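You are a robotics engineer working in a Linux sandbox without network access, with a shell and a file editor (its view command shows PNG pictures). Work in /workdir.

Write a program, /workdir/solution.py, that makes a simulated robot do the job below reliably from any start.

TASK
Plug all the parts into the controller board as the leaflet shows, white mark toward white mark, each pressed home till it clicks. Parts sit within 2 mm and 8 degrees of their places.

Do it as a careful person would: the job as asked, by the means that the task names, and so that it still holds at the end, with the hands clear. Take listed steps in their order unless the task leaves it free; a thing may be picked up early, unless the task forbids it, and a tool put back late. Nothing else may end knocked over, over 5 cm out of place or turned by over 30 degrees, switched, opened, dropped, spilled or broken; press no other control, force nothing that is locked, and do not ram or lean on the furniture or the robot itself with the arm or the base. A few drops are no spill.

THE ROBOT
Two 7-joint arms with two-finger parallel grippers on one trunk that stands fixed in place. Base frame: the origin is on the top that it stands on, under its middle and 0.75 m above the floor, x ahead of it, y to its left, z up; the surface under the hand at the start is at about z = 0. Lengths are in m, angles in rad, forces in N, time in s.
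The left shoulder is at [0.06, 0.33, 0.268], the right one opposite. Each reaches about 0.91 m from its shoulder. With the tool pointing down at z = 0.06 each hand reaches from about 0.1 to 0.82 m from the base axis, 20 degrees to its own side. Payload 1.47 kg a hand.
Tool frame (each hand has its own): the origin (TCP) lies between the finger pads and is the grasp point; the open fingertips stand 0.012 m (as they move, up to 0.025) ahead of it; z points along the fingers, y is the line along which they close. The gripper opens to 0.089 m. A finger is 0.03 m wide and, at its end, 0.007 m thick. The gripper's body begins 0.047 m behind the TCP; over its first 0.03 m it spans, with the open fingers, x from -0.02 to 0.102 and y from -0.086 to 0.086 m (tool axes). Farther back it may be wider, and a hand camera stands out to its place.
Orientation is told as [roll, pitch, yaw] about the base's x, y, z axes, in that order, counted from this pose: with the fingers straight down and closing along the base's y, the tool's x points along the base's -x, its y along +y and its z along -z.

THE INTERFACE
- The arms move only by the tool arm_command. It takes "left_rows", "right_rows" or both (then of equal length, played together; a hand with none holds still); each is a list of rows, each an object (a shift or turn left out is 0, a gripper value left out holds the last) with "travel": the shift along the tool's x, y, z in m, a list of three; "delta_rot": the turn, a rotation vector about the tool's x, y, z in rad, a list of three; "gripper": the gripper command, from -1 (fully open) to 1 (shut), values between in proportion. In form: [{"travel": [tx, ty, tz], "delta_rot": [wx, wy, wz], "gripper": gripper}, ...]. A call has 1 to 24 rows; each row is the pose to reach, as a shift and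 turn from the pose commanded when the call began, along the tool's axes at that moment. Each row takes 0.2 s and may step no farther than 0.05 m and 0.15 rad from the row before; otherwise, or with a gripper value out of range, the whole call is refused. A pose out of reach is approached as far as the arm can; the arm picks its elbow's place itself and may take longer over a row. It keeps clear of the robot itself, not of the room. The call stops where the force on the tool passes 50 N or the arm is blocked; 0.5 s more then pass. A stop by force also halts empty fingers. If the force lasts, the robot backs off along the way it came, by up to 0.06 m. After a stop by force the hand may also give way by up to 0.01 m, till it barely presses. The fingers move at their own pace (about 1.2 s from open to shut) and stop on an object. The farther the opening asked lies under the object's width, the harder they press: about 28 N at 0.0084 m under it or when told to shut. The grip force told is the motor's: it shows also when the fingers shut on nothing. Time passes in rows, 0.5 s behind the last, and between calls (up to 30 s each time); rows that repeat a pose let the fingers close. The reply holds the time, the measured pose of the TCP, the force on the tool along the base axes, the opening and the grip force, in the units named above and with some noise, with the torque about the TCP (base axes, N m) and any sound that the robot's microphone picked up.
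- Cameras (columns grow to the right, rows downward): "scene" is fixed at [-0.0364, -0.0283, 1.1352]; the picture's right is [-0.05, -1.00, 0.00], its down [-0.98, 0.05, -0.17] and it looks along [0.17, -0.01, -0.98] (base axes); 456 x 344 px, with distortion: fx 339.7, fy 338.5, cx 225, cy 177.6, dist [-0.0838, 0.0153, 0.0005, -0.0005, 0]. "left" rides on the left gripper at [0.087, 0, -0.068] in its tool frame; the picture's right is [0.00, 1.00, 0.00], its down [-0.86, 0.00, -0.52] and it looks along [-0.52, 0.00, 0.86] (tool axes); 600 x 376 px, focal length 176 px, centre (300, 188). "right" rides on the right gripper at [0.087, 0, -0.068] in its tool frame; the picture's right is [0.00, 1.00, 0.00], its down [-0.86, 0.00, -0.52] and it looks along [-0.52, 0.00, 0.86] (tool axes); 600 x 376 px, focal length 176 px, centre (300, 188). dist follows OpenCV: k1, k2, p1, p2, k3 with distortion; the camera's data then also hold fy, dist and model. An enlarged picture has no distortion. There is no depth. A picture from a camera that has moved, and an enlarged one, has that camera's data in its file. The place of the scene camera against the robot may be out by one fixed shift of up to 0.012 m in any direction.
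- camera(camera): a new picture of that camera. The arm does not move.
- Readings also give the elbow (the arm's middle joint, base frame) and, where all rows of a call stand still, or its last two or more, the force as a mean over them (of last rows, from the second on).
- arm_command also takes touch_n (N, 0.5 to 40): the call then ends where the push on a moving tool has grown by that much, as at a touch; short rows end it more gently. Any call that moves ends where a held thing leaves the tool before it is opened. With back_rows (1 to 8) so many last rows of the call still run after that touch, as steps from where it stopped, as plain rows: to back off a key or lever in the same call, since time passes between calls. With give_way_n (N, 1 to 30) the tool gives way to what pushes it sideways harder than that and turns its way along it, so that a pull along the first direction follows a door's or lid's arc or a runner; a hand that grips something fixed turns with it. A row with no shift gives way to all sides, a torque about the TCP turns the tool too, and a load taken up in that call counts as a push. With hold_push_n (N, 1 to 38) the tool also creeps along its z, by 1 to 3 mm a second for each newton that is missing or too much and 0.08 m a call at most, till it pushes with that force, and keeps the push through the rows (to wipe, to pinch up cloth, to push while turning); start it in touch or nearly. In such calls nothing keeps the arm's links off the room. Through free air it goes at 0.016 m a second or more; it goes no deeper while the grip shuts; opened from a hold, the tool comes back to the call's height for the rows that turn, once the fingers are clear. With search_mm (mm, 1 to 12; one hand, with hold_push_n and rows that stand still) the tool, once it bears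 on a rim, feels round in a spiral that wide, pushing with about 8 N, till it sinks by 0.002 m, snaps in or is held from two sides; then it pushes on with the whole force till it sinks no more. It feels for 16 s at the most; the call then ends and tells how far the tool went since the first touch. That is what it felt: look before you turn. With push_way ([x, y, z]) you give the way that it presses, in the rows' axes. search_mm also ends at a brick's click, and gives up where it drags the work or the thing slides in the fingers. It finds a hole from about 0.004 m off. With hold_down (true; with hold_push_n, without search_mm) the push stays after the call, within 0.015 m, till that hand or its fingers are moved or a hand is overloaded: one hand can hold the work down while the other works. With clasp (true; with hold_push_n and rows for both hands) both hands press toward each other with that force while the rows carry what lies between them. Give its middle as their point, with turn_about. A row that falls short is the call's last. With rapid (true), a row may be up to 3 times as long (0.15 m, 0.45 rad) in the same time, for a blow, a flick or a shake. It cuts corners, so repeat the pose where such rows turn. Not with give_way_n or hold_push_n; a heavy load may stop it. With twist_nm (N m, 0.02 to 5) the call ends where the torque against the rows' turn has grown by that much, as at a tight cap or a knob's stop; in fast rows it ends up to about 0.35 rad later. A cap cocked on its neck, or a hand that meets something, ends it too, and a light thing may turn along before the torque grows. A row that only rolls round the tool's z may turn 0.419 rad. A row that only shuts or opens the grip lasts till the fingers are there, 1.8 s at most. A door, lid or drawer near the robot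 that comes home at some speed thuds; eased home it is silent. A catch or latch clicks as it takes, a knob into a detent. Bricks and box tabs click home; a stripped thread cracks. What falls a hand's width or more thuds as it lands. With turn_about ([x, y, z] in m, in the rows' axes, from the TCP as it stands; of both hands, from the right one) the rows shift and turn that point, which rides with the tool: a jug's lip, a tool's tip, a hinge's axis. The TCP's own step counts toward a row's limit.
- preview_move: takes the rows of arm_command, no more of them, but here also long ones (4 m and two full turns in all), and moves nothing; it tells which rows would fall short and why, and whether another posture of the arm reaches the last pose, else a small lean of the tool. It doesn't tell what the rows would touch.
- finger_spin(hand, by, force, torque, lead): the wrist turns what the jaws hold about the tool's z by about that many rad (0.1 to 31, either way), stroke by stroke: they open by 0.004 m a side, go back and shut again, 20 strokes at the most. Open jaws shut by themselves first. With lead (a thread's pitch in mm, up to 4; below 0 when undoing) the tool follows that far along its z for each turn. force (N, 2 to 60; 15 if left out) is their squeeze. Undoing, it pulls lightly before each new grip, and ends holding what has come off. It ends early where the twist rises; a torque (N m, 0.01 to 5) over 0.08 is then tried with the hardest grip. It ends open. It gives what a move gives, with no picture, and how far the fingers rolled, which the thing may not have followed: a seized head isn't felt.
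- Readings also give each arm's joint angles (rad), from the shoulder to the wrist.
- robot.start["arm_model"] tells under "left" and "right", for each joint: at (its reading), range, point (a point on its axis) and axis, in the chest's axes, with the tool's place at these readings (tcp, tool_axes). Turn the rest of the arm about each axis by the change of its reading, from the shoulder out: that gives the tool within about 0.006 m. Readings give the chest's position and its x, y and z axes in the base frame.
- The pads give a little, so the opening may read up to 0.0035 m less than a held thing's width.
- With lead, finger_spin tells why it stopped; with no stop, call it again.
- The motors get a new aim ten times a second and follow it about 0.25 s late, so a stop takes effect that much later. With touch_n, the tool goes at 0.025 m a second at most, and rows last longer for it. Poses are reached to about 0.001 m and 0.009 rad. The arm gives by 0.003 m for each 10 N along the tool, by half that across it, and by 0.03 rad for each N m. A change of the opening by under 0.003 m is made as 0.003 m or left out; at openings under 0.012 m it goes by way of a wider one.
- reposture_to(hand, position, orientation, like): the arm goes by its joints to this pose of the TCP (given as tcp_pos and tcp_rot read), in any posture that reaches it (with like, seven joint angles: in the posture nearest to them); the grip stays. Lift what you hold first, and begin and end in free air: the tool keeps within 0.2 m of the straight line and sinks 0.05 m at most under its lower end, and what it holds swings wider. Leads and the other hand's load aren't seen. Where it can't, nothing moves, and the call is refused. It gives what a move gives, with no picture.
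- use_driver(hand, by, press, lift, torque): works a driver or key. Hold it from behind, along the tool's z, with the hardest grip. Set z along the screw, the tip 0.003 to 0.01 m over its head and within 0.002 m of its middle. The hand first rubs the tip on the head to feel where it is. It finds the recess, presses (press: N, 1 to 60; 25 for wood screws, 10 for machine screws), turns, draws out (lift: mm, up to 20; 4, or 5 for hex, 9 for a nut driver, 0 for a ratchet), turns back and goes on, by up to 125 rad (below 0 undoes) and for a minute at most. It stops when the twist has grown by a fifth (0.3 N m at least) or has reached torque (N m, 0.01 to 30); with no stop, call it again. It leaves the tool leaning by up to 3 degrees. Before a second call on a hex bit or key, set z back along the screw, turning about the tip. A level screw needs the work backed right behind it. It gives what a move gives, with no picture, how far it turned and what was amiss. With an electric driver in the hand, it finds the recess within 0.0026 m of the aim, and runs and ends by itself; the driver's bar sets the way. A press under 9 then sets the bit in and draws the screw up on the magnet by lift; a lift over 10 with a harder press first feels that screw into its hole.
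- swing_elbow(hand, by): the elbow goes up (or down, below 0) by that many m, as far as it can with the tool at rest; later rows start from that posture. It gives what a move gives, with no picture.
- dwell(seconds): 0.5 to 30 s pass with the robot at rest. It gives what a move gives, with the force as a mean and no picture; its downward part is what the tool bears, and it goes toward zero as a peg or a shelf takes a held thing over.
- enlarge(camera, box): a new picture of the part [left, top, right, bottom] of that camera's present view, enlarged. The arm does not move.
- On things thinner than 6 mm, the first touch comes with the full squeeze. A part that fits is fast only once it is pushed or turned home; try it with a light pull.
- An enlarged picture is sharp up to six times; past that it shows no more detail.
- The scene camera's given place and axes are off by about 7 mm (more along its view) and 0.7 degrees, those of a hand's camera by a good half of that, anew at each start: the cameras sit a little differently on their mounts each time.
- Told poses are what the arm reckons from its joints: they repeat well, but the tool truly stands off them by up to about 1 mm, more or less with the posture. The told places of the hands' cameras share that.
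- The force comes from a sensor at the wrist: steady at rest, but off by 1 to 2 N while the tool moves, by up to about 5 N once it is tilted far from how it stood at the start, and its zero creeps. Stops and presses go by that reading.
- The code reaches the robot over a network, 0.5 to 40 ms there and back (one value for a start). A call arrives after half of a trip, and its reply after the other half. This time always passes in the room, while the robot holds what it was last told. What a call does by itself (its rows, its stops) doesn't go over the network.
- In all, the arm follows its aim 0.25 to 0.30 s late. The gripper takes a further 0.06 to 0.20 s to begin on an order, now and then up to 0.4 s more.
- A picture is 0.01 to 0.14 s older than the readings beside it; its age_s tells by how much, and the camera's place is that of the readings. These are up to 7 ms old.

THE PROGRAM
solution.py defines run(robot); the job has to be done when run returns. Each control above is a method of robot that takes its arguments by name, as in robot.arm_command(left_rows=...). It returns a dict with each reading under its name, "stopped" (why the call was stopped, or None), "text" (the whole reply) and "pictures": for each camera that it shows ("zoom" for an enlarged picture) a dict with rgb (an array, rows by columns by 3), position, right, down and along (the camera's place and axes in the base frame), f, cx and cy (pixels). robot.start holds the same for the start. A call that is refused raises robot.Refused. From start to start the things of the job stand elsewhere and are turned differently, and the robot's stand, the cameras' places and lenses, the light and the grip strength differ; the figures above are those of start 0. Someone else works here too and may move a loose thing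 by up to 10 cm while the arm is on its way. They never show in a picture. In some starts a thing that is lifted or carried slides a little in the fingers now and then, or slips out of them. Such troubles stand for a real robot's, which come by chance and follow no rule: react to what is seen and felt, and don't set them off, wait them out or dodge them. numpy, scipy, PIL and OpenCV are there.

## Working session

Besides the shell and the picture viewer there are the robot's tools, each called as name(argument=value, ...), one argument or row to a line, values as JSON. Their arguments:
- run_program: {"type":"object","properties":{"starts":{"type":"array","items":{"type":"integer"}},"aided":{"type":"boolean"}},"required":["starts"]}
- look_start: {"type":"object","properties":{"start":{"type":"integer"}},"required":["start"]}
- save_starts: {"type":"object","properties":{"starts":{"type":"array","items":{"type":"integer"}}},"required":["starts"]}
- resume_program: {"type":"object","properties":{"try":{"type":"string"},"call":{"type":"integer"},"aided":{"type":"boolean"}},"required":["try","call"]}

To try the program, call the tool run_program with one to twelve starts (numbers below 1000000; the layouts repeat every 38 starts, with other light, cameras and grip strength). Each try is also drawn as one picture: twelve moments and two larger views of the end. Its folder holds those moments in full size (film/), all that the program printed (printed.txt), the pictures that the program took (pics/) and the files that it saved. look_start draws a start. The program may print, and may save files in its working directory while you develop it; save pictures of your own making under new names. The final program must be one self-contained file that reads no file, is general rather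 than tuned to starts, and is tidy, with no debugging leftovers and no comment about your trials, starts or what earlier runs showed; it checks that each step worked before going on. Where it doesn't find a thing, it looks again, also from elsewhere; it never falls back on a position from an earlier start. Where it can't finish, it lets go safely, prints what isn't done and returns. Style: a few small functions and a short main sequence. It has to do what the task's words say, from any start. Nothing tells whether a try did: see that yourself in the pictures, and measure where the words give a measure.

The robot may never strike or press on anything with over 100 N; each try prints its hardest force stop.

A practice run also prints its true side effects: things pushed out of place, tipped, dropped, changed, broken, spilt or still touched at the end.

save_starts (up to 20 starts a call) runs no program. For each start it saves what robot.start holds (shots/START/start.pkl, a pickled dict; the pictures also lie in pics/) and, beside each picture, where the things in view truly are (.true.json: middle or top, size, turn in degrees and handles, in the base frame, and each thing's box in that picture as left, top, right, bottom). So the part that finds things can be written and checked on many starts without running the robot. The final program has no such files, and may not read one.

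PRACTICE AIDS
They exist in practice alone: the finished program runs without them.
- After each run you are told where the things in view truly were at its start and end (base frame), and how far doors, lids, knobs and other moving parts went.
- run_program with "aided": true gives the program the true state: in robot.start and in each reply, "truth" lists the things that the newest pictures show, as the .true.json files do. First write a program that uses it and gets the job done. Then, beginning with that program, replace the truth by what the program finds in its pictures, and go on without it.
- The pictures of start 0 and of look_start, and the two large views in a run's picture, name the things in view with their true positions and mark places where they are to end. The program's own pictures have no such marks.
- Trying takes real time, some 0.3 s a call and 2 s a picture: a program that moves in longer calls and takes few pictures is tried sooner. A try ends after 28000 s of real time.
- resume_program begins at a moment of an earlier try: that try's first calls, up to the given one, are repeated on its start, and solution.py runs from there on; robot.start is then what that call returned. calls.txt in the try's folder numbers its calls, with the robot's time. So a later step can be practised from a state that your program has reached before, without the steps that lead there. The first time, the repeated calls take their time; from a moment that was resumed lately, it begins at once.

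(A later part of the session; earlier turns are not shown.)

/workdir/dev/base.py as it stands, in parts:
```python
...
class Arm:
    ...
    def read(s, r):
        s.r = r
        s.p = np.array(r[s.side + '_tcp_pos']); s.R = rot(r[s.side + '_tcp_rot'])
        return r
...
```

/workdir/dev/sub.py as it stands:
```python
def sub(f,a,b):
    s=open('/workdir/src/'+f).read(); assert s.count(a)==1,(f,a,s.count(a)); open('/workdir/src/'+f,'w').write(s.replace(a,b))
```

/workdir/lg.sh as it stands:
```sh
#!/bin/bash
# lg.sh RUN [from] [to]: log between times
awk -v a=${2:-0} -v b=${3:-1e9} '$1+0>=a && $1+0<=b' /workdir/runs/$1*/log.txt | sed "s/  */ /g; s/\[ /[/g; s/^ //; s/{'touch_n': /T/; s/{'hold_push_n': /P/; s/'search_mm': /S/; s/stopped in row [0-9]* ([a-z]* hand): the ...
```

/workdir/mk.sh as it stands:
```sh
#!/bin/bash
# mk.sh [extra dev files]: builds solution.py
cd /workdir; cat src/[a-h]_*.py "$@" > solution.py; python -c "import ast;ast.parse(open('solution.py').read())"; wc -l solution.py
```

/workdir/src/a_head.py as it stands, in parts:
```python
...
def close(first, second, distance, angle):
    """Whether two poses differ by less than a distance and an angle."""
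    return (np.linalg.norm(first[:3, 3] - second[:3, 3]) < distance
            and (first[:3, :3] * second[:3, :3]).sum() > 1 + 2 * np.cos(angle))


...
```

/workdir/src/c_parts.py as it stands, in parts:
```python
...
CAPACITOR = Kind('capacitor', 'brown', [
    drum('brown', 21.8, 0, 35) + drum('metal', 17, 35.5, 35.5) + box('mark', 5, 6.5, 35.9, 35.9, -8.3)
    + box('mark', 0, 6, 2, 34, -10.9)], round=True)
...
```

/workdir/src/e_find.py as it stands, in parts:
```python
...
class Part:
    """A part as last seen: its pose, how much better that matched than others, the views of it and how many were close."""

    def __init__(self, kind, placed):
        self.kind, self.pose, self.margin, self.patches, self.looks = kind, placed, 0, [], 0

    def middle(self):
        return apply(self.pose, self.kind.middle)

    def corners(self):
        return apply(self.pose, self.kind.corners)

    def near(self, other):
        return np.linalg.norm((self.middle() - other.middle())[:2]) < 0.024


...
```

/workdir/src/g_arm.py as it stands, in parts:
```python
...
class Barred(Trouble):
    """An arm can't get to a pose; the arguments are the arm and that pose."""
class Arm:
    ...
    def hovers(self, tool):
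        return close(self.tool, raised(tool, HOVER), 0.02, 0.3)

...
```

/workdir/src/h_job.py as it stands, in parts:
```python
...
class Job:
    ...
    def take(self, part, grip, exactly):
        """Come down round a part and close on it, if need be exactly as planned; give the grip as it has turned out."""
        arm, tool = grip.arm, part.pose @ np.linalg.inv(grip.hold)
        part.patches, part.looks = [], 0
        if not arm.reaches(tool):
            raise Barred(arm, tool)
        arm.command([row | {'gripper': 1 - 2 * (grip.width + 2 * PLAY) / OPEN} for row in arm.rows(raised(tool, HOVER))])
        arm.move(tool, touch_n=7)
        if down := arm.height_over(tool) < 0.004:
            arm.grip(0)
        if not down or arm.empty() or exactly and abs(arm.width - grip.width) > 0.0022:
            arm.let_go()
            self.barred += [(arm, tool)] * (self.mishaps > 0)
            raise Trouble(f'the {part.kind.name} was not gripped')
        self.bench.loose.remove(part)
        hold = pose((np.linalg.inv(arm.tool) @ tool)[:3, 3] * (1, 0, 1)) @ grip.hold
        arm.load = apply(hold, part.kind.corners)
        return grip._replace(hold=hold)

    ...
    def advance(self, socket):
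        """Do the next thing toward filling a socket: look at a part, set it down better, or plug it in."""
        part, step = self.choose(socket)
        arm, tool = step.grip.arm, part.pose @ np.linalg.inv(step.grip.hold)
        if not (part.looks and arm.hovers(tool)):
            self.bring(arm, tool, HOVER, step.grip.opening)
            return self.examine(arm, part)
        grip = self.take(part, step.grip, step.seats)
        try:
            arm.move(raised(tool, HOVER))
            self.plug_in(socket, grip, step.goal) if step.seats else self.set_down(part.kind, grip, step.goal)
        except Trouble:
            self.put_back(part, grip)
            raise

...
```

```bash
cd /workdir && sed -i 's/35.9, 35.9, -8.3/35.6, 35.6, -8.3/' src/c_parts.py; W=190 ./lg.sh 029_start59 1461 1500 | head -30;  W=170 ./lg.sh 029_start59 1740 2400 | grep -v REFUSED | grep -E "SEEK|FOUND|FILLED|!! (adv|sur|sea)|TAKE|INSERT|PLAN" | cut -c1-150 | grep -B3 -A3 -m2 TAKE
```

```text
1461.6 INSPECT v44 1.2s True relay [389.6 470.5 16. ] tilt 90 dir 170 up y m 527 q [1.9 1.4] TRUE plug-in rela err [-1.4 1.5 -0. ] yaw -1.0 tilt 90
1461.6 PLAN 3.2s relay left c 8.1 w 28.0 ([377.8 472.5 35.9] tilt 37 yaw -10) -> spot ([393.3 489.7 33.8] tilt -53 yaw 80)
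1469.0 #708 rep l [377.8 472.9 115.9] F [-2.7 -0.8 -2.2] w 88.8 [-1.1 -0.5 0.6 2.9 1.5 0.6 1.2] 
1470.0 INSPECT v45 1.7s True relay [387.8 469.4 16. ] tilt 90 dir 172 up y m 507 q [1.9 1.3 1.9] TRUE plug-in rela err [-3.2 0.4 -0. ] yaw -1.0 tilt 90
1470.0 PLAN 7.3s relay left c 11.5 w 33.5 ([387.8 469.4 31.6] tilt -0 yaw -98) -> spot ([390. 470. 31.6] tilt -0 yaw -98)
1482.0 #711 rep l [387.8 470.1 111.3] F [-0.2 -0.3 0. ] w 88.8 [-0.3 -0.2 -0.1 2.6 -0. 0.7 1. ] 
1483.1 INSPECT v46 2.3s True relay [389.5 470.5 16. ] tilt 90 dir 170 up y m 524 q [1.9 1.4 1.9 1.4] TRUE plug-in rela err [-1.5 1.5 -0. ] yaw -1.0 tilt 90
1483.1 PLAN 3.1s relay left c 8.1 w 28.0 ([377.7 472.5 35.9] tilt 37 yaw -10) -> spot ([393.3 489.7 33.8] tilt -53 yaw 80)
1491.5 #714 rep l [377.3 472.3 115.5] F [-2.7 -0.7 -2.7] w 88.8 [-1.1 -0.5 0.6 2.9 1.5 0.6 1.2] 
1492.5 INSPECT v47 1.8s True relay [388.2 469.5 16. ] tilt 90 dir 173 up y m 515 q [1.9 1.5 1.9 1.4] TRUE plug-in rela err [-2.8 0.5 -0. ] yaw -1.0 tilt 90
1492.5 PLAN 6.9s relay left c 11.5 w 33.5 ([388.2 469.5 31.6] tilt -0 yaw -97) -> spot ([390. 470. 31.6] tilt -0 yaw -97)
2211.8 PLAN 3.4s relay left c 8.1 w 28.0 ([377.8 472.3 35.9] tilt 37 yaw -10) -> spot ([393.4 489.7 33.8] tilt -53 yaw 80)
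2222.9 PLAN 7.8s relay left c 11.5 w 33.5 ([388.1 469.6 31.6] tilt -0 yaw -98) -> spot ([390. 470. 31.6] tilt 0 yaw -98)
2238.6 PLAN 12.4s relay left c 12.5 w 33.5 ([389.7 470.8 31.6] tilt -0 yaw -100) -> spot ([390. 470. 31.6] tilt -0 yaw -40)
2238.6 TAKE relay
2272.6 PLAN 4.3s relay right c 10.5 w 28.0 ([379.4 457.2 34.2] tilt -52 yaw -130) -> spot ([411.6 -216. 38.4] tilt 38 yaw -130)
2290.1 PLAN 9.6s relay left c 13.4 w 28.0 ([392. 468.4 32.5] tilt -60 yaw 51) -> spot ([400.9 461.2 34.9] tilt 14 yaw 141)
2316.2 PLAN 3.5s relay right c 10.4 w 28.0 ([383. 458.4 34.2] tilt -52 yaw -129) -> spot ([411.3 -215.8 35.4] tilt 38 yaw -129)
2336.4 PLAN 3.9s relay right c 8.1 w 28.0 ([379.6 453.7 34.2] tilt -52 yaw -129) -> spot ([411.5 -215.9 41.4] tilt 38 yaw -129)
2336.4 TAKE relay
2361.1 PLAN 0.4s relay right c 0.7 w 22.0 ([400. -230. 34.2] tilt -0 yaw 141) -> SEAT ([355. 131.4 50.2] tilt 0 yaw -0)
2366.8 PLAN 0.4s relay right c -0.9 w 22.0 ([400.4 -230. 34.2] tilt -0 yaw 140) -> SEAT ([355. 131.4 50.2] tilt -0 yaw -0)
2366.8 TAKE relay
```

```bash
cd /workdir && python - <<'E'
exec(open('dev/sub.py').read())
sub('h_job.py','''        if not (part.looks and arm.hovers(tool)):
''','''        if not (part.looks and arm.hovers(tool)):
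            if sum(close(tool, other, 0.02, 0.2) for other in part.visits) > 1:
                raise Barred(arm, tool)
            part.visits.append(tool)
''')
sub('h_job.py','''        part.patches, part.looks = [], 0
''','''        part.patches, part.looks, part.visits = [], 0, []
''')
sub('e_find.py','''    """A part as last seen: its pose, how much better that matched than others, the views of it and how many were close."""

    def __init__(self, kind, placed):
        self.kind, self.pose, self.margin, self.patches, self.looks = kind, placed, 0, [], 0
''','''    """A part as last seen: its pose, how much better that matched than others, the views of it and how many were close.

    Its visits are the poses in which a hand has set out to take it.
    """

    def __init__(self, kind, placed):
        self.kind, self.pose, self.margin, self.patches, self.looks, self.visits = kind, placed, 0, [], 0, []
''')
E
for r in runs/029*; do echo -n "${r:9}: "; grep -E "FILLED" $r/log.txt | awk '{d=$1-p; p=$1; if(d>190) printf "%s %s %d@%d; ", $3,$4,d,$1}'; echo " | barred $(grep -c 'advance Barred' $r/log.txt) false $(grep -c 'INSERT False' $r/log.txt) pops $(grep -c 'heard.*pop' $r/log.txt) surveys $(grep -c 'SEEK survey' $r/log.txt)"; done
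```

```text
start33: 2-way plug 216@216; relay True 295@1122;  | barred 4 false 0 pops 0 surveys 2
start38: 2-way plug 194@194; red fuse 264@809; capacitor True 278@1491; motor driver 210@1885;  | barred 0 false 0 pops 0 surveys 1
start40:  | barred 1 false 0 pops 0 surveys 1
start41: relay True 199@933;  | barred 4 false 0 pops 0 surveys 1
start45: 2-way plug 211@211;  | barred 6 false 0 pops 0 surveys 1
start59: 2-way plug 318@318; relay True 233@1128; relay True 261@1390; relay True 1031@2422;  | barred 3 false 0 pops 0 surveys 3
start68:  | barred 69 false 0 pops 0 surveys 1
start80: 4-way plug 245@529; relay True 242@1035;  | barred 0 false 0 pops 0 surveys 2
start88: 2-way plug 269@269; relay True 217@1144; motor driver 595@2100;  | barred 10 false 0 pops 0 surveys 2
start95: 2-way plug 269@269; relay True 207@1200; capacitor True 224@1577;  | barred 1 false 0 pops 1 surveys 1
```

```bash
cd /workdir && W=170 ./lg.sh 029_start88 1505 2100 | grep -v REFUSED | grep -E "SEEK|FOUND|FILLED|!! (adv|sur|sea)|PLAN|TAKE|INSERT|INSPECT" | cut -c1-150; grep -B8 -A6 'heard.*pop' <(W=140 ./lg.sh 029_start95)
```

```text
1505.4 FILLED capacitor True
1505.4 PLAN 15.4s motor driver left c 18.9 w 23.0 ([127. 542.2 30.6] tilt 26 yaw -84) -> spot ([320.4 569.5 35.8] tilt 30 yaw 126)
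1533.6 INSPECT v51 0.5s True motor driver [126.5 543.4 8.4] tilt 94 dir -83 up y m 758 q [1.9] TRUE motor driver err [0.5 -0.6 0.4] yaw -82.0 tilt 94
1533.6 PLAN 14.5s motor driver left c 16.2 w 23.0 ([126.7 542.2 30.6] tilt 26 yaw -83) -> spot ([320.4 569.5 35.8] tilt 30 yaw 127)
1533.6 TAKE motor driver
1565.3 PLAN 18.6s motor driver left c 16.7 w 22.6 ([261.5 541.6 36. ] tilt 15 yaw -179) -> spot ([320.2 -139.5 36.2] tilt 15 yaw 91)
1588.9 INSPECT v52 0.5s True motor driver [252.7 542.7 13.4] tilt 94 dir -88 up y m 813 q [2.1] TRUE motor driver err [1.7 -0.3 0.4] yaw -89.0 tilt 94
1588.9 PLAN 20.4s motor driver left c 15.1 w 22.6 ([262.2 541.2 36. ] tilt 15 yaw -178) -> spot ([320.3 -139.5 36.2] tilt 15 yaw 92)
1588.9 TAKE motor driver
1630.3 PLAN 3.4s motor driver left c 11.7 w 16.0 ([307.2 590.3 33.1] tilt -56 yaw 127) -> spot ([326.3 484.3 38.6] tilt 38 yaw -143)
1641.7 INSPECT v53 0.5s True motor driver [321.2 568.9 13.4] tilt 94 dir 128 up y m 281 q [1.4] TRUE motor driver err [1.2 -1.1 0.4] yaw 127.0 tilt 95
1641.7 PLAN 3.3s motor driver left c 9.9 w 16.0 ([308. 588.9 33.1] tilt -56 yaw 128) -> spot ([326. 484.6 38.6] tilt 38 yaw -142)
1641.7 TAKE motor driver
1664.1 PLAN 0.3s motor driver left c 4.9 w 15.0 ([301.1 481.6 42.8] tilt -20 yaw 128) -> SEAT ([311. 333.6 58.8] tilt -20 yaw -1)
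1670.7 INSPECT v54 0.6s True motor driver [310.7 468.9 16.3] tilt 0 dir 127 up z m 218 q [2.] TRUE motor driver err [0.7 -0.1 -0.7] yaw 37.0 tilt 0
1670.7 PLAN 0.3s motor driver left c 3.3 w 15.0 ([301.9 480.5 42.8] tilt -20 yaw 127) -> SEAT ([311. 333.6 58.8] tilt -20 yaw -1)
1670.7 TAKE motor driver
1685.6 !! advance Trouble a part has slipped out of the fingers
1705.8 SEEK search 2s 7 board [321.3 222.9 17. ] missing []
1705.8 FOUND motor driver [274.8 389.4 12. ] tilt 94 dir -20 up y m 0 TRUE motor driver err [-0.2 -3.6 -1. ] yaw -19.0 tilt 95
1705.8 PLAN 3.8s motor driver left c 10.8 w 16.0 ([296. -129. 33.1] tilt -56 yaw -178) -> spot ([299.9 -68.6 38.6] tilt 38 yaw 152)
1718.6 INSPECT v58 0.9s True motor driver [321.1 -129.7 13.4] tilt 94 dir 180 up y m 299 q [1.8] TRUE motor driver err [1.1 -0.7 0.4] yaw -178.0 tilt 
1718.6 PLAN 4.3s motor driver left c 9.5 w 16.0 ([297.1 -127.8 33.1] tilt -57 yaw 180) -> spot ([299.6 -69.3 38.6] tilt 38 yaw 150)
1718.6 TAKE motor driver
1740.5 !! advance Trouble a part has slipped out of the fingers
1764.2 SEEK search 2s 7 board [321.3 222.9 17. ] missing []
1764.2 FOUND motor driver [310.6 -80.5 13.4] tilt 94 dir -34 up y m 0 TRUE motor driver err [0.6 0.5 0.4] yaw 146.0 tilt 95
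1764.2 PLAN 5.6s motor driver left c 6.3 w 23.1 ([272.4 389.9 47.8] tilt -30 yaw -20) -> spot ([265.2 -20.1 48.9] tilt -26 yaw -170)
1783.0 INSPECT v62 0.5s True motor driver [275.9 392.2 13.3] tilt 95 dir -18 up y m 632 q [1.6] TRUE motor driver err [0.9 -0.8 0.3] yaw -19.0 tilt 95
1789.5 INSPECT v63 1.1s True motor driver [276. 392. 12.8] tilt 95 dir -23 up y m 603 q [1.6 1.5] TRUE motor driver err [1. -1. -0.2] yaw -19.0 tilt 9
1789.5 PLAN 6.1s motor driver left c 5.6 w 23.5 ([273.6 392.4 47.7] tilt 30 yaw 165) -> spot ([265.4 -18.3 48.1] tilt 26 yaw 44)
1799.4 INSPECT v64 2.1s True motor driver [275.8 391.7 13.1] tilt 96 dir -22 up y m 535 q [1.8 1.5 1.4] TRUE motor driver err [0.8 -1.3 0.1] yaw -19.0
1799.4 PLAN 6.8s motor driver left c 3.8 w 23.4 ([273.4 392. 47.7] tilt 30 yaw 166) -> spot ([266. -20.4 47.7] tilt 25 yaw 15)
1799.4 TAKE motor driver
1825.2 PLAN 15.0s motor driver left c 14.6 w 22.6 ([308.5 -86.4 33.3] tilt -0 yaw 56) -> spot ([320.4 -124. 33.5] tilt 0 yaw -94)
1844.6 INSPECT v65 0.8s True motor driver [310.9 -82.2 13.4] tilt 94 dir -34 up y m 347 q [1.7] TRUE motor driver err [0.9 -1.2 0.4] yaw 146.0 tilt 95
1851.1 INSPECT v66 1.1s True motor driver [311. -81.2 13.4] tilt 94 dir -35 up y m 621 q [1.9 1.4] TRUE motor driver err [1. -0.2 0.4] yaw 146.0 tilt 
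1851.1 PLAN 20.4s motor driver left c 16.1 w 22.6 ([308.8 -87. 33.3] tilt 0 yaw -125) -> spot ([325.4 -127.5 33.5] tilt 0 yaw 25)
1875.0 INSPECT v67 2.3s True motor driver [311. -81.5 13.4] tilt 94 dir -34 up y m 633 q [2. 1.8 1.5] TRUE motor driver err [1. -0.5 0.4] yaw 146.0 ti
1875.0 PLAN 22.7s motor driver left c 14.6 w 22.6 ([308.9 -87.4 33.3] tilt 0 yaw -124) -> spot ([325.4 -127.3 33.5] tilt -0 yaw 26)
1875.0 TAKE motor driver
1919.2 PLAN 8.4s motor driver left c 14.0 w 22.6 ([259.3 -26.2 33.3] tilt -0 yaw 98) -> spot ([255.3 -23.7 33.5] tilt -0 yaw 38)
1932.9 INSPECT v68 0.5s True motor driver [260.6 -20.4 13.4] tilt 94 dir -171 up y m 282 q [2.1] TRUE motor driver err [0.6 -0.4 0.4] yaw -171.0 tilt 
1938.8 INSPECT v69 1.1s True motor driver [260.6 -19.5 13.4] tilt 94 dir -172 up y m 694 q [2.1 1.8] TRUE motor driver err [0.6 0.5 0.4] yaw -171.0 ti
1938.8 PLAN 9.5s motor driver left c 13.5 w 22.6 ([259.9 -25.7 33.3] tilt 0 yaw 98) -> spot ([263.7 -24.7 33.5] tilt 0 yaw 128)
1954.9 INSPECT v70 1.3s True motor driver [260.5 -20.3 13.4] tilt 94 dir -170 up y m 736 q [2.1 1.8 1.9] TRUE motor driver err [0.5 -0.3 0.4] yaw -171
1954.9 PLAN 8.9s motor driver left c 12.4 w 22.6 ([258.5 -17.7 33.3] tilt 0 yaw 100) -> spot ([262.3 -18.1 33.5] tilt -0 yaw 40)
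1954.9 TAKE motor driver
1981.7 PLAN 2.7s motor driver right c 11.9 w 16.0 ([307.8 -109.3 33.1] tilt -56 yaw 116) -> spot ([340.1 -122. 38.6] tilt 38 yaw -154)
1997.0 INSPECT v71 0.4s True motor driver [320.1 -128.4 13.4] tilt 94 dir 117 up y m 614 q [1.8] TRUE motor driver err [0.1 0.6 0.4] yaw -64.0 tilt 95
2004.0 INSPECT v72 0.9s True motor driver [320.3 -128.3 13.4] tilt 94 dir 117 up y m 506 q [2.1 1.8] TRUE motor driver err [0.3 0.7 0.4] yaw -64.0 til
2004.0 PLAN 3.0s motor driver right c 11.1 w 16.0 ([308. -107.7 33.1] tilt -56 yaw 117) -> spot ([340.1 -121.9 38.6] tilt 38 yaw -153)
2014.5 INSPECT v73 1.3s True motor driver [320.3 -128.5 13.4] tilt 94 dir 117 up y m 501 q [1.8 2. 1.8] TRUE motor driver err [0.3 0.5 0.4] yaw -64.0 
2014.5 PLAN 2.9s motor driver right c 9.6 w 16.0 ([307.9 -107.9 33.1] tilt -56 yaw 117) -> spot ([340.1 -121.9 38.6] tilt 38 yaw -153)
2014.5 TAKE motor driver
2037.4 PLAN 0.4s motor driver right c 2.8 w 17.0 ([320. -130. 36.7] tilt 0 yaw -63) -> SEAT ([296.5 333.4 52.7] tilt 0 yaw -1)
2043.4 INSPECT v74 0.5s True motor driver [320.2 -129.4 16.3] tilt 0 dir -63 up z m 319 q [2.1] TRUE motor driver err [0.2 0.6 -0.7] yaw -153.0 tilt 0
2049.4 INSPECT v75 0.8s True motor driver [320.6 -130. 16.3] tilt 0 dir -64 up z m 215 q [1.6 1.9] TRUE motor driver err [0.6 -0. -0.7] yaw -153.0 til
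2049.4 PLAN 0.3s motor driver right c 2.7 w 17.0 ([320.6 -130. 36.7] tilt -0 yaw -64) -> SEAT ([296.5 333.4 52.7] tilt -0 yaw -1)
2056.2 INSPECT v76 1.3s True motor driver [320.3 -129.6 16.3] tilt 0 dir -64 up z m 246 q [2.1 1.5 2.1] TRUE motor driver err [0.3 0.4 -0.7] yaw -153.
2056.2 PLAN 0.4s motor driver right c 1.1 w 17.0 ([320.3 -129.6 36.7] tilt -0 yaw -64) -> SEAT ([296.5 333.4 52.7] tilt -0 yaw -1)
2056.2 TAKE motor driver
2098.1 INSERT True click [-1. -0.4 2.9]
1906.4 #831 r [252.5 -20.9 59.9] F [0.5 0.1 0.3] w 16.8 T5} 
1907.4 HOME [252.1 -20.7 52.7]
1908.2 #833 r [251.6 -20. 61. ] F [0.5 0. 0.2] w 16.8 T5} 
1910.0 #835 r [251.9 -21.8 59.6] F [0.6 0. 0.1] w 16.8 T5} 
1911.4 #836 r [252.1 -21.2 55.6] F [-0.1 -0.3 1.5] w 16.8 T4} TOUCH 
1914.0 #837 r [251.5 -20.7 53.1] F [0.7 0.4 6. ] w 16.8 P7} 
1916.5 #838 r [251.8 -20.4 53. ] F [-0.6 -0.8 16.3] w 16.8 P14} 
1919.1 #839 r [251.5 -20.4 51.5] F [1.6 2.8 23.7] w 16.8 P27} heard: snap
1921.7 #840 r [251.5 -20.3 51.5] F [2. -0.2 9.9] w 16.8 P11} heard: pop
1924.2 #841 r [251.5 -20.9 51.8] F [3.1 0.3 2.5] w 16.8 P3} 
1925.4 #842 r [251.6 -20.9 51.8] F [-0.2 -0.3 4.1] w 16.8 T4} TOUCH 
1926.8 #843 r [251.6 -21.2 52.1] F [1. 0.5 0.8] w 16.8 T4} TOUCH 
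1926.8 INSERT True silent [-0.5 -0.5 -0.6]
1928.0 #844 r [251.7 -21.1 51. ] F [0.6 0. 0.2] w 26.9 heard: snap
1929.3 #845 r [251.4 -21.5 131.2] F [0.6 0.1 0.2] w 26.9 
```

```bash
cd /workdir && ./mk.sh && awk '{n=length($0); if(n>120)a++; if(n>130)b++; if(n>140)c++} END{print a,b,c}' solution.py; awk 'length($0)>120{print FILENAME":"FNR": "$0}' src/*.py | sed 's/^src.//'
```

```text
1642 solution.py
41 4 1
c_parts.py:117: KNOB = Kind('knob', 'orange', [drum('orange', 20.7, 0, 18) + drum('hole', 7, 0, 0) + box('mark', 9, 3, 18.9, 18.9, -5.6)],
c_parts.py:133:         outline = self.kind.corners * (*(1 + 2 * self.kind.wall / self.kind.size[:2]), 0) + (self.x * MM, self.y * MM, 0)
d_view.py:33:         aside, down = np.abs(pixels[..., 0] - self.centre[0]) / self.focal, (pixels[..., 1] - self.centre[1]) / self.focal
d_view.py:34:         rgb[(down > 0.72) | (down > 0.08 + self.opening / 2) & (aside > 3 * self.opening) & (aside < 3 * self.opening + 0.12 + down)] = 0
e_find.py:57:     looks['mark'] = np.maximum(looks['mark'] * np.maximum(ramp(saturation, 0.5, 0.3), looks['yellow']), 0.35 * looks['white'])
e_find.py:121:         return cv2.dilate(cv2.fillConvexPoly(canvas, cv2.convexHull(outline), 1, shift=4), disc(int(MM / self.grain))), window
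e_find.py:147:         """How well the part, so placed, matches and stands out from what is round it; 1 or more if it is plainly there."""
e_find.py:150:         ring = cv2.dilate(inside, disc(int(0.006 / self.grain))) * (cv2.dilate(inside, disc(int(0.002 / self.grain))) == 0) > 0
e_find.py:157:     """The minimum of a function of so many values that lies near zero, sought in steps till the gain is small enough."""
e_find.py:168:         return (pose(middle + (x, y, z), Rotation.from_rotvec(50 * np.r_[lean, yaw]).as_matrix()) @ pose(-middle) @ start)
e_find.py:179:     """An upright round part's pose, within so many mm, that lays the patches on its top on a view's edges; None if unclear."""
e_find.py:199:         return [kind.resting(rotation, *(over - rotation @ (kind.spot - kind.middle))[:2], floor) for rotation in rotations]
e_find.py:210:     fine = distinct(kind, [refine(kind, patches, placed, 1.5) for _, placed in sorted(rough, key=lambda entry: -entry[0])[:6]])
e_find.py:310:             near = tuple(np.clip(peak + grid(*[np.arange(-12, 13)] * 2).reshape(-1, 2), 0, np.subtract(blobs.shape, 1)).T)
e_find.py:399:         """How a part of this kind may rest near a spot, on the ground or on a socket's rim: (score, pose), best first."""
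e_find.py:427:         """Add the missing parts that the views show: in the open, else on the board, else at the foot of other things."""
e_find.py:438:         self.slopes = np.minimum(self.slopes, 2 * MM * np.maximum(cv2.distanceTransform(1 - footprints, cv2.DIST_L2, 3) - 10, 0))
e_find.py:446:         (best, part.pose), *others = distinct(part.kind, [(np.mean([score for score, _ in fit]), fit[0][1]) for fit in fits])
f_plan.py:65:         """The room that the forearm has to spare from what is under it, from the other arm's shoulder and from the trunk."""
f_plan.py:84:         spare = np.array([self.above(self.low, hand) - 0.025, self.above(self.wide, hand) - 0.025, self.forearm_gap(side, path)])
f_plan.py:128:         self.bench, self.arms, self.part, self.kind, self.socket, self.barred = bench, arms, part, part.kind, socket, barred
f_plan.py:138:         if not (len(low) and len(high)) or any(arm is other and close(tool, failed, 0.02, 0.2) for other, failed in self.barred):
f_plan.py:153:             for lift in {max(1.5 * MM - gap, height * MM - over_foot) for height in ([2] if lying else [4, 6.5, 9, 11.5, 14])}:
f_plan.py:166:         down, count = -np.sign(axes[2, plumb]) * axes[:, plumb], 48 if askew else 12 if self.kind.round and plumb == 2 else 4
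f_plan.py:221:                 useful = (not tip_over or rest[2, 2] > placed[2, 2] + 0.5) and not (self.kind in FUSES and abs(rest[2, 2]) > 0.7)
f_plan.py:225:         for (cost, grip, rest), (spot_cost, spot) in product(sorted(ways.values(), key=lambda way: way[0])[:6], self.spots(placed)):
f_plan.py:232:                     yield Step(cost + spot_cost + cramped + self.effort(grip.arm, tool, grip.joints)[0], grip, goal, False)
f_plan.py:250:         """The next step by the shortest way, by a longer one if that is awkward, or else just out of a tight spot; or None."""
g_arm.py:107:             return best(raised(pose((self.tool + share * (target - self.tool))[:3, 3], forward(self.side, joints)[3]), height), joints)
g_arm.py:165:             reply = self.robot.reposture_to(hand=self.side, position=tool[:3, 3].tolist(), orientation=angles.tolist(), like=joints.tolist())
g_arm.py:189:             gain = whole[row * height:(row + 1) * height, column * width:(column + 1) * width].mean((0, 1)) / tile.mean((0, 1))
g_arm.py:215:         """Ease off by steps; tell whether the held part has clicked, or else stays put when it is nudged forward and back."""
g_arm.py:219:         return self.clicked or all(self.move(pose((shift, 0, 0)) @ start, MM, touch_n=4) and close(self.tool, start, 0.002, 0.1)
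g_arm.py:236:         """Try the held part on and round a socket of this depth till it sinks in, and push it; tell whether it is in."""
h_job.py:21:         """A wide view from so far ahead over the board, which is thought to lie at that y, and its pose in that view."""
h_job.py:98:         arm.command([row | {'gripper': 1 - 2 * (grip.width + 2 * PLAY) / OPEN} for row in arm.rows(raised(tool, HOVER))])
h_job.py:122:         """The board's pose as the arm's camera shows it near a point; if the marks are hidden, from nearer the robot."""
h_job.py:157:         """Bring an arm's shut fingertips, or else their corner, over a part; give that arm and its pose when they touch."""
h_job.py:160:             return strain(room.postures(arm.side, tool), arm.joints).min(initial=np.inf) + 3 * arm.parked() + 15 * abs(tool[2, 0])
h_job.py:226:         """Count the socket in work as done if its part has clicked, and any that was heard to give up its part as not."""
h_job.py:229:                 self.seated.remove(min(self.seated, key=lambda done: np.linalg.norm(done.seat(self.bench.board)[:3, 3] - point)))
```

```bash
cd /workdir && cat mk.sh && wc -l src/*.py && awk 'length($0)>120{print FILENAME":"FNR": "$0}' src/*.py
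```

```text
#!/bin/bash
# mk.sh [extra dev files]: builds solution.py
cd /workdir; cat src/[a-h]_*.py "$@" > solution.py; python -c "import ast;ast.parse(open('solution.py').read())"; wc -l solution.py
   73 src/a_head.py
   48 src/b_kin.py
  146 src/c_parts.py
  129 src/d_view.py
  460 src/e_find.py
  257 src/f_plan.py
  261 src/g_arm.py
  268 src/h_job.py
 1642 total
src/c_parts.py:117: KNOB = Kind('knob', 'orange', [drum('orange', 20.7, 0, 18) + drum('hole', 7, 0, 0) + box('mark', 9, 3, 18.9, 18.9, -5.6)],
src/c_parts.py:133:         outline = self.kind.corners * (*(1 + 2 * self.kind.wall / self.kind.size[:2]), 0) + (self.x * MM, self.y * MM, 0)
src/d_view.py:33:         aside, down = np.abs(pixels[..., 0] - self.centre[0]) / self.focal, (pixels[..., 1] - self.centre[1]) / self.focal
src/d_view.py:34:         rgb[(down > 0.72) | (down > 0.08 + self.opening / 2) & (aside > 3 * self.opening) & (aside < 3 * self.opening + 0.12 + down)] = 0
src/e_find.py:57:     looks['mark'] = np.maximum(looks['mark'] * np.maximum(ramp(saturation, 0.5, 0.3), looks['yellow']), 0.35 * looks['white'])
src/e_find.py:121:         return cv2.dilate(cv2.fillConvexPoly(canvas, cv2.convexHull(outline), 1, shift=4), disc(int(MM / self.grain))), window
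src/e_find.py:147:         """How well the part, so placed, matches and stands out from what is round it; 1 or more if it is plainly there."""
src/e_find.py:150:         ring = cv2.dilate(inside, disc(int(0.006 / self.grain))) * (cv2.dilate(inside, disc(int(0.002 / self.grain))) == 0) > 0
src/e_find.py:157:     """The minimum of a function of so many values that lies near zero, sought in steps till the gain is small enough."""
src/e_find.py:168:         return (pose(middle + (x, y, z), Rotation.from_rotvec(50 * np.r_[lean, yaw]).as_matrix()) @ pose(-middle) @ start)
src/e_find.py:179:     """An upright round part's pose, within so many mm, that lays the patches on its top on a view's edges; None if unclear."""
src/e_find.py:199:         return [kind.resting(rotation, *(over - rotation @ (kind.spot - kind.middle))[:2], floor) for rotation in rotations]
src/e_find.py:210:     fine = distinct(kind, [refine(kind, patches, placed, 1.5) for _, placed in sorted(rough, key=lambda entry: -entry[0])[:6]])
src/e_find.py:310:             near = tuple(np.clip(peak + grid(*[np.arange(-12, 13)] * 2).reshape(-1, 2), 0, np.subtract(blobs.shape, 1)).T)
src/e_find.py:399:         """How a part of this kind may rest near a spot, on the ground or on a socket's rim: (score, pose), best first."""
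src/e_find.py:427:         """Add the missing parts that the views show: in the open, else on the board, else at the foot of other things."""
src/e_find.py:438:         self.slopes = np.minimum(self.slopes, 2 * MM * np.maximum(cv2.distanceTransform(1 - footprints, cv2.DIST_L2, 3) - 10, 0))
src/e_find.py:446:         (best, part.pose), *others = distinct(part.kind, [(np.mean([score for score, _ in fit]), fit[0][1]) for fit in fits])
src/f_plan.py:65:         """The room that the forearm has to spare from what is under it, from the other arm's shoulder and from the trunk."""
src/f_plan.py:84:         spare = np.array([self.above(self.low, hand) - 0.025, self.above(self.wide, hand) - 0.025, self.forearm_gap(side, path)])
src/f_plan.py:128:         self.bench, self.arms, self.part, self.kind, self.socket, self.barred = bench, arms, part, part.kind, socket, barred
src/f_plan.py:138:         if not (len(low) and len(high)) or any(arm is other and close(tool, failed, 0.02, 0.2) for other, failed in self.barred):
src/f_plan.py:153:             for lift in {max(1.5 * MM - gap, height * MM - over_foot) for height in ([2] if lying else [4, 6.5, 9, 11.5, 14])}:
src/f_plan.py:166:         down, count = -np.sign(axes[2, plumb]) * axes[:, plumb], 48 if askew else 12 if self.kind.round and plumb == 2 else 4
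src/f_plan.py:221:                 useful = (not tip_over or rest[2, 2] > placed[2, 2] + 0.5) and not (self.kind in FUSES and abs(rest[2, 2]) > 0.7)
src/f_plan.py:225:         for (cost, grip, rest), (spot_cost, spot) in product(sorted(ways.values(), key=lambda way: way[0])[:6], self.spots(placed)):
src/f_plan.py:232:                     yield Step(cost + spot_cost + cramped + self.effort(grip.arm, tool, grip.joints)[0], grip, goal, False)
src/f_plan.py:250:         """The next step by the shortest way, by a longer one if that is awkward, or else just out of a tight spot; or None."""
src/g_arm.py:107:             return best(raised(pose((self.tool + share * (target - self.tool))[:3, 3], forward(self.side, joints)[3]), height), joints)
src/g_arm.py:165:             reply = self.robot.reposture_to(hand=self.side, position=tool[:3, 3].tolist(), orientation=angles.tolist(), like=joints.tolist())
src/g_arm.py:189:             gain = whole[row * height:(row + 1) * height, column * width:(column + 1) * width].mean((0, 1)) / tile.mean((0, 1))
src/g_arm.py:215:         """Ease off by steps; tell whether the held part has clicked, or else stays put when it is nudged forward and back."""
src/g_arm.py:219:         return self.clicked or all(self.move(pose((shift, 0, 0)) @ start, MM, touch_n=4) and close(self.tool, start, 0.002, 0.1)
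src/g_arm.py:236:         """Try the held part on and round a socket of this depth till it sinks in, and push it; tell whether it is in."""
src/h_job.py:21:         """A wide view from so far ahead over the board, which is thought to lie at that y, and its pose in that view."""
src/h_job.py:98:         arm.command([row | {'gripper': 1 - 2 * (grip.width + 2 * PLAY) / OPEN} for row in arm.rows(raised(tool, HOVER))])
src/h_job.py:122:         """The board's pose as the arm's camera shows it near a point; if the marks are hidden, from nearer the robot."""
src/h_job.py:157:         """Bring an arm's shut fingertips, or else their corner, over a part; give that arm and its pose when they touch."""
src/h_job.py:160:             return strain(room.postures(arm.side, tool), arm.joints).min(initial=np.inf) + 3 * arm.parked() + 15 * abs(tool[2, 0])
src/h_job.py:226:         """Count the socket in work as done if its part has clicked, and any that was heard to give up its part as not."""
src/h_job.py:229:                 self.seated.remove(min(self.seated, key=lambda done: np.linalg.norm(done.seat(self.bench.board)[:3, 3] - point)))
```

```bash
cd /workdir && cat src/a_head.py src/b_kin.py src/c_parts.py
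```

```text
"""Plug the loose parts into the controller board, in the leaflet's order, mark toward mark.

The hand cameras are calibrated on the board's white marks and map the table. Each part is found by
matching its shape to the pictures, stood up if it lies, and pressed into its socket till it clicks.
Poses are 4 x 4 matrices in the base frame; lengths are in metres unless a table says mm.
"""
import re
from collections import Counter, namedtuple
from contextlib import suppress
from functools import cached_property
from itertools import cycle, pairwise, product

import cv2
import numpy as np
from scipy.optimize import least_squares, linear_sum_assignment, minimize
from scipy.sparse.csgraph import dijkstra
from scipy.spatial.transform import Rotation

MM = 0.001
UP = np.array([0, 0, 1.0])


# ---------------------------------------------------------------- geometry

def turn(axis, angle):
    """Rotation matrices about one coordinate axis."""
    angle = np.asarray(angle, float)
    matrix = np.zeros(angle.shape + (3, 3))
    i, j = (axis + 1) % 3, (axis + 2) % 3
    matrix[..., axis, axis] = 1
    matrix[..., i, i] = matrix[..., j, j] = np.cos(angle)
    matrix[..., j, i] = np.sin(angle)
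    matrix[..., i, j] = -np.sin(angle)
    return matrix


def pose(position=(0, 0, 0), rotation=np.eye(3)):
    matrix = np.eye(4)
    matrix[:3, :3], matrix[:3, 3] = rotation, position
    return matrix


def apply(frame, points):
    return np.asarray(points) @ frame[:3, :3].T + frame[:3, 3]


def raised(frame, height):
    return pose((0, 0, height)) @ frame


def rotvec(rotation):
    return Rotation.from_matrix(rotation).as_rotvec()


def close(first, second, distance, angle):
    """Whether two poses differ by less than a distance and an angle."""
    return (np.linalg.norm(first[:3, 3] - second[:3, 3]) < distance
            and (first[:3, :3] * second[:3, :3]).sum() > 1 + 2 * np.cos(angle))


def wrap(angle):
    return (angle + np.pi) % (2 * np.pi) - np.pi


def grid(*axes):
    return np.stack(np.meshgrid(*axes, indexing='ij'), -1)


def sheet(corner, shape, grain):
    """A level grid of points, rows along x and columns along y."""
    return corner + grain * grid(np.arange(shape[0]), np.arange(shape[1]), [0])[:, :, 0]


# ---------------------------------------------------------------- the arms' build

SIDES = {'left': 1, 'right': -1}
SHOULDER = {side: np.array([0.06, 0.33 * sign, 0.268]) for side, sign in SIDES.items()}
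JOINT_SIGN = {'left': np.array([-1, 1, -1, 1, -1, 1, -1]), 'right': np.ones(7)}
UPPER_ARM, FOREARM, HAND = np.array([[0.0525, 0, 0.293], [-0.0775, 0, 0.3425], [-0.076, 0, 0.2468]])
JOINT_LOW = np.array([-3.054, -2.024, -3.054, -0.05, -3.054, -1.658, -3.054])
JOINT_HIGH = np.array([3.054, 2.059, 3.054, 3.159, 3.054, 3.106, 3.054])
DOWN = np.diag([-1.0, 1.0, -1.0])
CAMERA = np.array([0.087, 0, -0.068])


def forward(side, joints):
    """Elbow, wrist, TCP and tool axes at these joint angles."""
    q = np.moveaxis(joints * JOINT_SIGN[side], -1, 0)
    upper = turn(2, q[0]) @ turn(1, q[1]) @ turn(2, q[2])
    fore = upper @ turn(1, q[3])
    hand = fore @ turn(2, q[4]) @ turn(1, q[5])
    elbow = SHOULDER[side] + upper @ UPPER_ARM
    wrist = elbow + fore @ FOREARM
    return elbow, wrist, wrist + hand @ HAND, hand @ turn(2, q[6] + np.pi)


def inverse(side, tool):
    """The postures that reach a tool pose without folding the arm onto itself, sampled over the last joint."""
    q7, branch = grid(np.linspace(-3, 3, 121), [1, -1]).reshape(-1, 2).T
    hand = tool[:3, :3] @ turn(2, np.pi - q7)
    reach = tool[:3, 3] - hand @ HAND - SHOULDER[side]
    a, b = np.linalg.norm(UPPER_ARM), np.linalg.norm(FOREARM)
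    with np.errstate(invalid='ignore'):
        q4 = np.arccos(UPPER_ARM @ FOREARM / a / b) + np.arccos(((reach ** 2).sum(1) - a * a - b * b) / (2 * a * b))
        x, y, z = np.einsum('nji,nj->in', hand, reach)
        q6 = branch * np.arccos((turn(1, -q4) @ UPPER_ARM + FOREARM)[:, 2] / np.hypot(x, z)) - np.arctan2(x, z)
        q5 = np.pi - np.arctan2(y, x * np.cos(q6) + z * np.sin(q6))
        upper = hand @ turn(1, -q6) @ turn(2, -q5) @ turn(1, -q4)
        q = np.stack([np.arctan2(upper[:, 1, 2], upper[:, 0, 2]), np.arccos(upper[:, 2, 2]),
                      np.arctan2(upper[:, 2, 1], -upper[:, 2, 0]), q4, q5, q6, q7], 1)
        q = wrap(np.vstack([q, q * [1, -1, 1, 1, 1, 1, 1] + [np.pi, 0, np.pi, 0, 0, 0, 0]])) * JOINT_SIGN[side]
        folded = q[:, 3] + 0.25 * np.maximum(np.abs(q[:, 5] - 1.1) - 0.7, 0) > 2.95
        return q[((q > JOINT_LOW + 0.06) & (q < JOINT_HIGH - 0.06)).all(1) & ~folded]


def viewpoint(camera, yaw, pitch):
    """The tool pose that puts the hand's camera at a point."""
    rotation = turn(2, yaw) @ turn(1, pitch) @ DOWN
    return pose(camera - rotation @ CAMERA, rotation)


# ---------------------------------------------------------------- the parts' shapes (mm)
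# A part's frame has its origin under the middle of its foot, z up, and the white mark toward -x.

HUES = {'blue': 220, 'green': 135, 'red': 1, 'yellow': 52, 'brown': 20, 'orange': 29, 'purple': 264, 'screen': 70}
COLOURS = ['floor', *HUES, 'black', 'metal', 'mark', 'hole']
Face = namedtuple('Face', 'colour corners normal')


def box(colour, depth, width, low, high, x=0, y=0):
    """The faces of a box; one of no depth or height is a patch on another's face."""
    corners = MM * grid([x - depth / 2, x + depth / 2], [y - width / 2, y + width / 2], [low, high])
    sides = [(2, 1)] if low == high else [(0, int(x > 0))] if depth == 0 else product(range(3), (0, 1))
    return [Face(colour, corners.take(end, axis).reshape(4, 3)[[0, 1, 3, 2]], (2 * end - 1) * np.eye(3)[axis])
            for axis, end in sides]


def drum(colour, diameter, low, high):
    """The mantle, which has no one normal, and the ends of a cylinder; one of no height is a round patch."""
    ring = turn(2, np.arange(24) * np.pi / 12)[:, :, 0] * diameter / 2
    foot, top = MM * (ring + (0, 0, low)), MM * (ring + (0, 0, high))
    faces = [Face(colour, np.vstack([foot, top]), np.zeros(3)), Face(colour, foot, -UP), Face(colour, top, UP)]
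    return faces if low < high else [faces[1 + (high > 0)]]


def shell(low, high, step):
    """Points all over the faces of a box."""
    points = grid(*(np.linspace(a, b, int((b - a) / step) + 2) for a, b in zip(low, high)))
    return points[(np.isclose(points, low) | np.isclose(points, high)).any(3)]


def skin(solid, round):
    """Points all over a solid."""
    corners = np.vstack([face.corners for face in solid])
    if round:
        return np.linspace(corners[:24], corners[24:48], 24).reshape(-1, 3)
    return shell(corners.min(0), corners.max(0), 1.5 * MM)


class Kind:
    """A kind of part: its telling colour, its solids as lists of faces and how many turns of it look alike.

    Its socket's rim and, once it is seated, its foot lie so many mm over the board; the socket is wider by a wall.
    """

    def __init__(self, name, colour, solids, turns=1, round=False, rim=8, foot=4, wall=2.5):
        self.name, self.colour, self.turns, self.round = name, colour, turns, round
        self.rim, self.foot, self.wall = rim * MM, foot * MM, wall * MM
        self.faces = [face for solid in solids for face in solid]
        self.corners = np.vstack([face.corners for face in self.faces])
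        self.ends = np.cumsum([0] + [len(face.corners) for face in self.faces])
        self.normals = np.array([face.normal for face in self.faces])
        self.levels = np.array([solid[0].corners[:, 2].mean() for solid in solids for _ in solid])
        self.colours = np.array([0] + [COLOURS.index(face.colour) for face in self.faces])
        self.tints = {face.colour for face in self.faces}
        self.size = np.ptp(self.corners, axis=0)
        self.middle, self.area = self.size * UP / 2, (self.size / MM).prod() ** (2 / 3)
        self.spot = np.vstack([face.corners for face in self.faces if face.colour == colour]).mean(0)
        self.skin = np.vstack([skin(solid, round) for solid in solids])
        sides = np.arange(0, 360, 5 if round else 90)
        self.stable = [np.eye(3), turn(1, np.pi), *map(self.lying, turn(2, np.radians(sides)))]
        self.rests = self.stable[:3 if round else 2 + 4 // turns]

    def lying(self, roll):
        """How the part lies on one of its sides."""
        leans = turn(1, np.radians(np.arange(-115, -65, 0.5))) @ roll
        return leans[np.argmax(((self.corners - self.middle) @ leans[:, 2].T).min(0))]

    def resting(self, rotation, x, y, floor):
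        """The pose in which the part, turned so, has its middle over a point and rests on a level."""
        shift = -rotation @ self.middle
        return pose((x + shift[0], y + shift[1], floor - (self.corners @ rotation[2]).min()), rotation)

    def settled(self, placed):
        """The pose into which the part falls when it is let go of so."""
        top = max((placed[:3, :3] @ rest[2] for rest in self.stable), key=lambda top: top[2])
        rotation = Rotation.from_rotvec(np.cross(top, UP)).as_matrix() @ placed[:3, :3]
        return self.resting(rotation, *apply(placed, self.middle)[:2], apply(placed, self.corners)[:, 2].min())

    def alike(self, first, second):
        """Whether two poses are turned so much the same that they call for the same handling."""
        across, upright = first[:3, 0] @ second[:3, 0], first[2, 2] > 0.7
        if first[:3, 2] @ second[:3, 2] < 0.9:
            return False
        if upright and self.turns == 1:
            return across > 0.9
        return self.round or abs(across) > 0.9


def plug(ways):
    width = 0.8 + 7.6 * ways
    body = box('green', 15, width, 8, 23.7) + box('mark', 4, 11, 23.7, 23.7, -5.3)
    for y in 7.5 * (np.arange(ways) - (ways - 1) / 2):
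        body += box('hole', 0, 4.4, 11.8, 16.6, 7.5, y) + box('metal', 4, 4, 23.7, 23.7, 1.5, y)
    return Kind(f'{ways}-way plug', 'green', [box('green', 12, width - 1.3, 0, 8), body])


def fuse(colour):
    blades = [box('metal', 2, 8, 0, 9, y=y) for y in (-8.5, 8.5)]
    solids = [*blades, box(colour, 8, 27.5, 9, 28), box(colour, 10, 29.5, 28, 31)]
    return Kind(f'{colour} fuse', colour, solids, turns=2, rim=11)


PLUGS, FUSES = [plug(ways) for ways in (2, 3, 4)], [fuse('yellow'), fuse('red')]
RELAY = Kind('relay', 'blue', [
    box('black', 27, 21, 0, 7),
    box('blue', 28, 22, 7, 33.5) + box('mark', 4.4, 13, 33.5, 33.5, -10.7) + box('mark', 3, 14.5, 33.5, 33.5, 4.4)])
CAPACITOR = Kind('capacitor', 'brown', [
    drum('brown', 21.8, 0, 35) + drum('metal', 17, 35.5, 35.5) + box('mark', 5, 6.5, 35.6, 35.6, -8.3)
    + box('mark', 0, 6, 2, 34, -10.9)], round=True)
DRIVER = Kind('motor driver', 'red', [
    box('black', 21, 15.5, 0, 8), box('red', 23, 17, 8, 10) + box('mark', 4, 12, 10, 10, -9),
    box('red', 16, 15, 10, 22.6, 1.8)])
BUZZER = Kind('buzzer', 'black', [drum('black', 24.7, 0, 19) + drum('mark', 5, 19, 19)], turns=12, round=True)
PROCESSOR = Kind('processor', 'purple', [
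    box('black', 24, 50, 0, 9), box('purple', 27, 53, 9, 11) + box('mark', 4.5, 14.5, 11, 11, -11),
    box('metal', 18, 22, 11, 14, y=7.5), box('metal', 8, 8, 11, 14.5, y=-22.5)])
KNOB = Kind('knob', 'orange', [drum('orange', 20.7, 0, 18) + drum('hole', 7, 0, 0) + box('mark', 9, 3, 18.9, 18.9, -5.6)],
            round=True, rim=19, foot=9, wall=-2)
DISPLAY = Kind('display', 'screen', [
    box('black', 27, 54, 0, 8),
    box('blue', 31, 57.5, 8, 17.7) + box('screen', 19, 50, 17.7, 17.7, 3) + box('mark', 4, 14, 17.7, 17.7, -12)])
# These have a mark but fit their sockets in any turn.
DIALS = [CAPACITOR, KNOB]


class Socket(namedtuple('Socket', 'kind x y')):
    """The kind of part that a socket takes and its place in the board's frame (mm)."""

    def seat(self, board):
        return board @ pose((self.x * MM, self.y * MM, self.kind.foot))

    def corners(self, board):
        outline = self.kind.corners * (*(1 + 2 * self.kind.wall / self.kind.size[:2]), 0) + (self.x * MM, self.y * MM, 0)
        return apply(board, np.vstack([outline, outline + self.kind.rim * UP]))

    def tints(self):
        return {self.kind.colour} if self.kind in PLUGS + FUSES else set()


# In the leaflet's order.
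SOCKETS = [Socket(kind, x, y) for kind, x, row in (
    (PLUGS[0], 82, [110]), (PLUGS[1], 82, [60]), (PLUGS[2], 82, [5]), (FUSES[0], 82, [-58]), (FUSES[1], 82, [-112]),
    (RELAY, 25.7, [110, 60, 10]), (CAPACITOR, 27.6, [-55, -110]), (DRIVER, -27.1, [110, 60]), (BUZZER, -27.1, [-110]),
    (PROCESSOR, -27.1, [-22]), (KNOB, -75.8, [-25, -95]), (DISPLAY, -77.8, [80])) for y in row]
```

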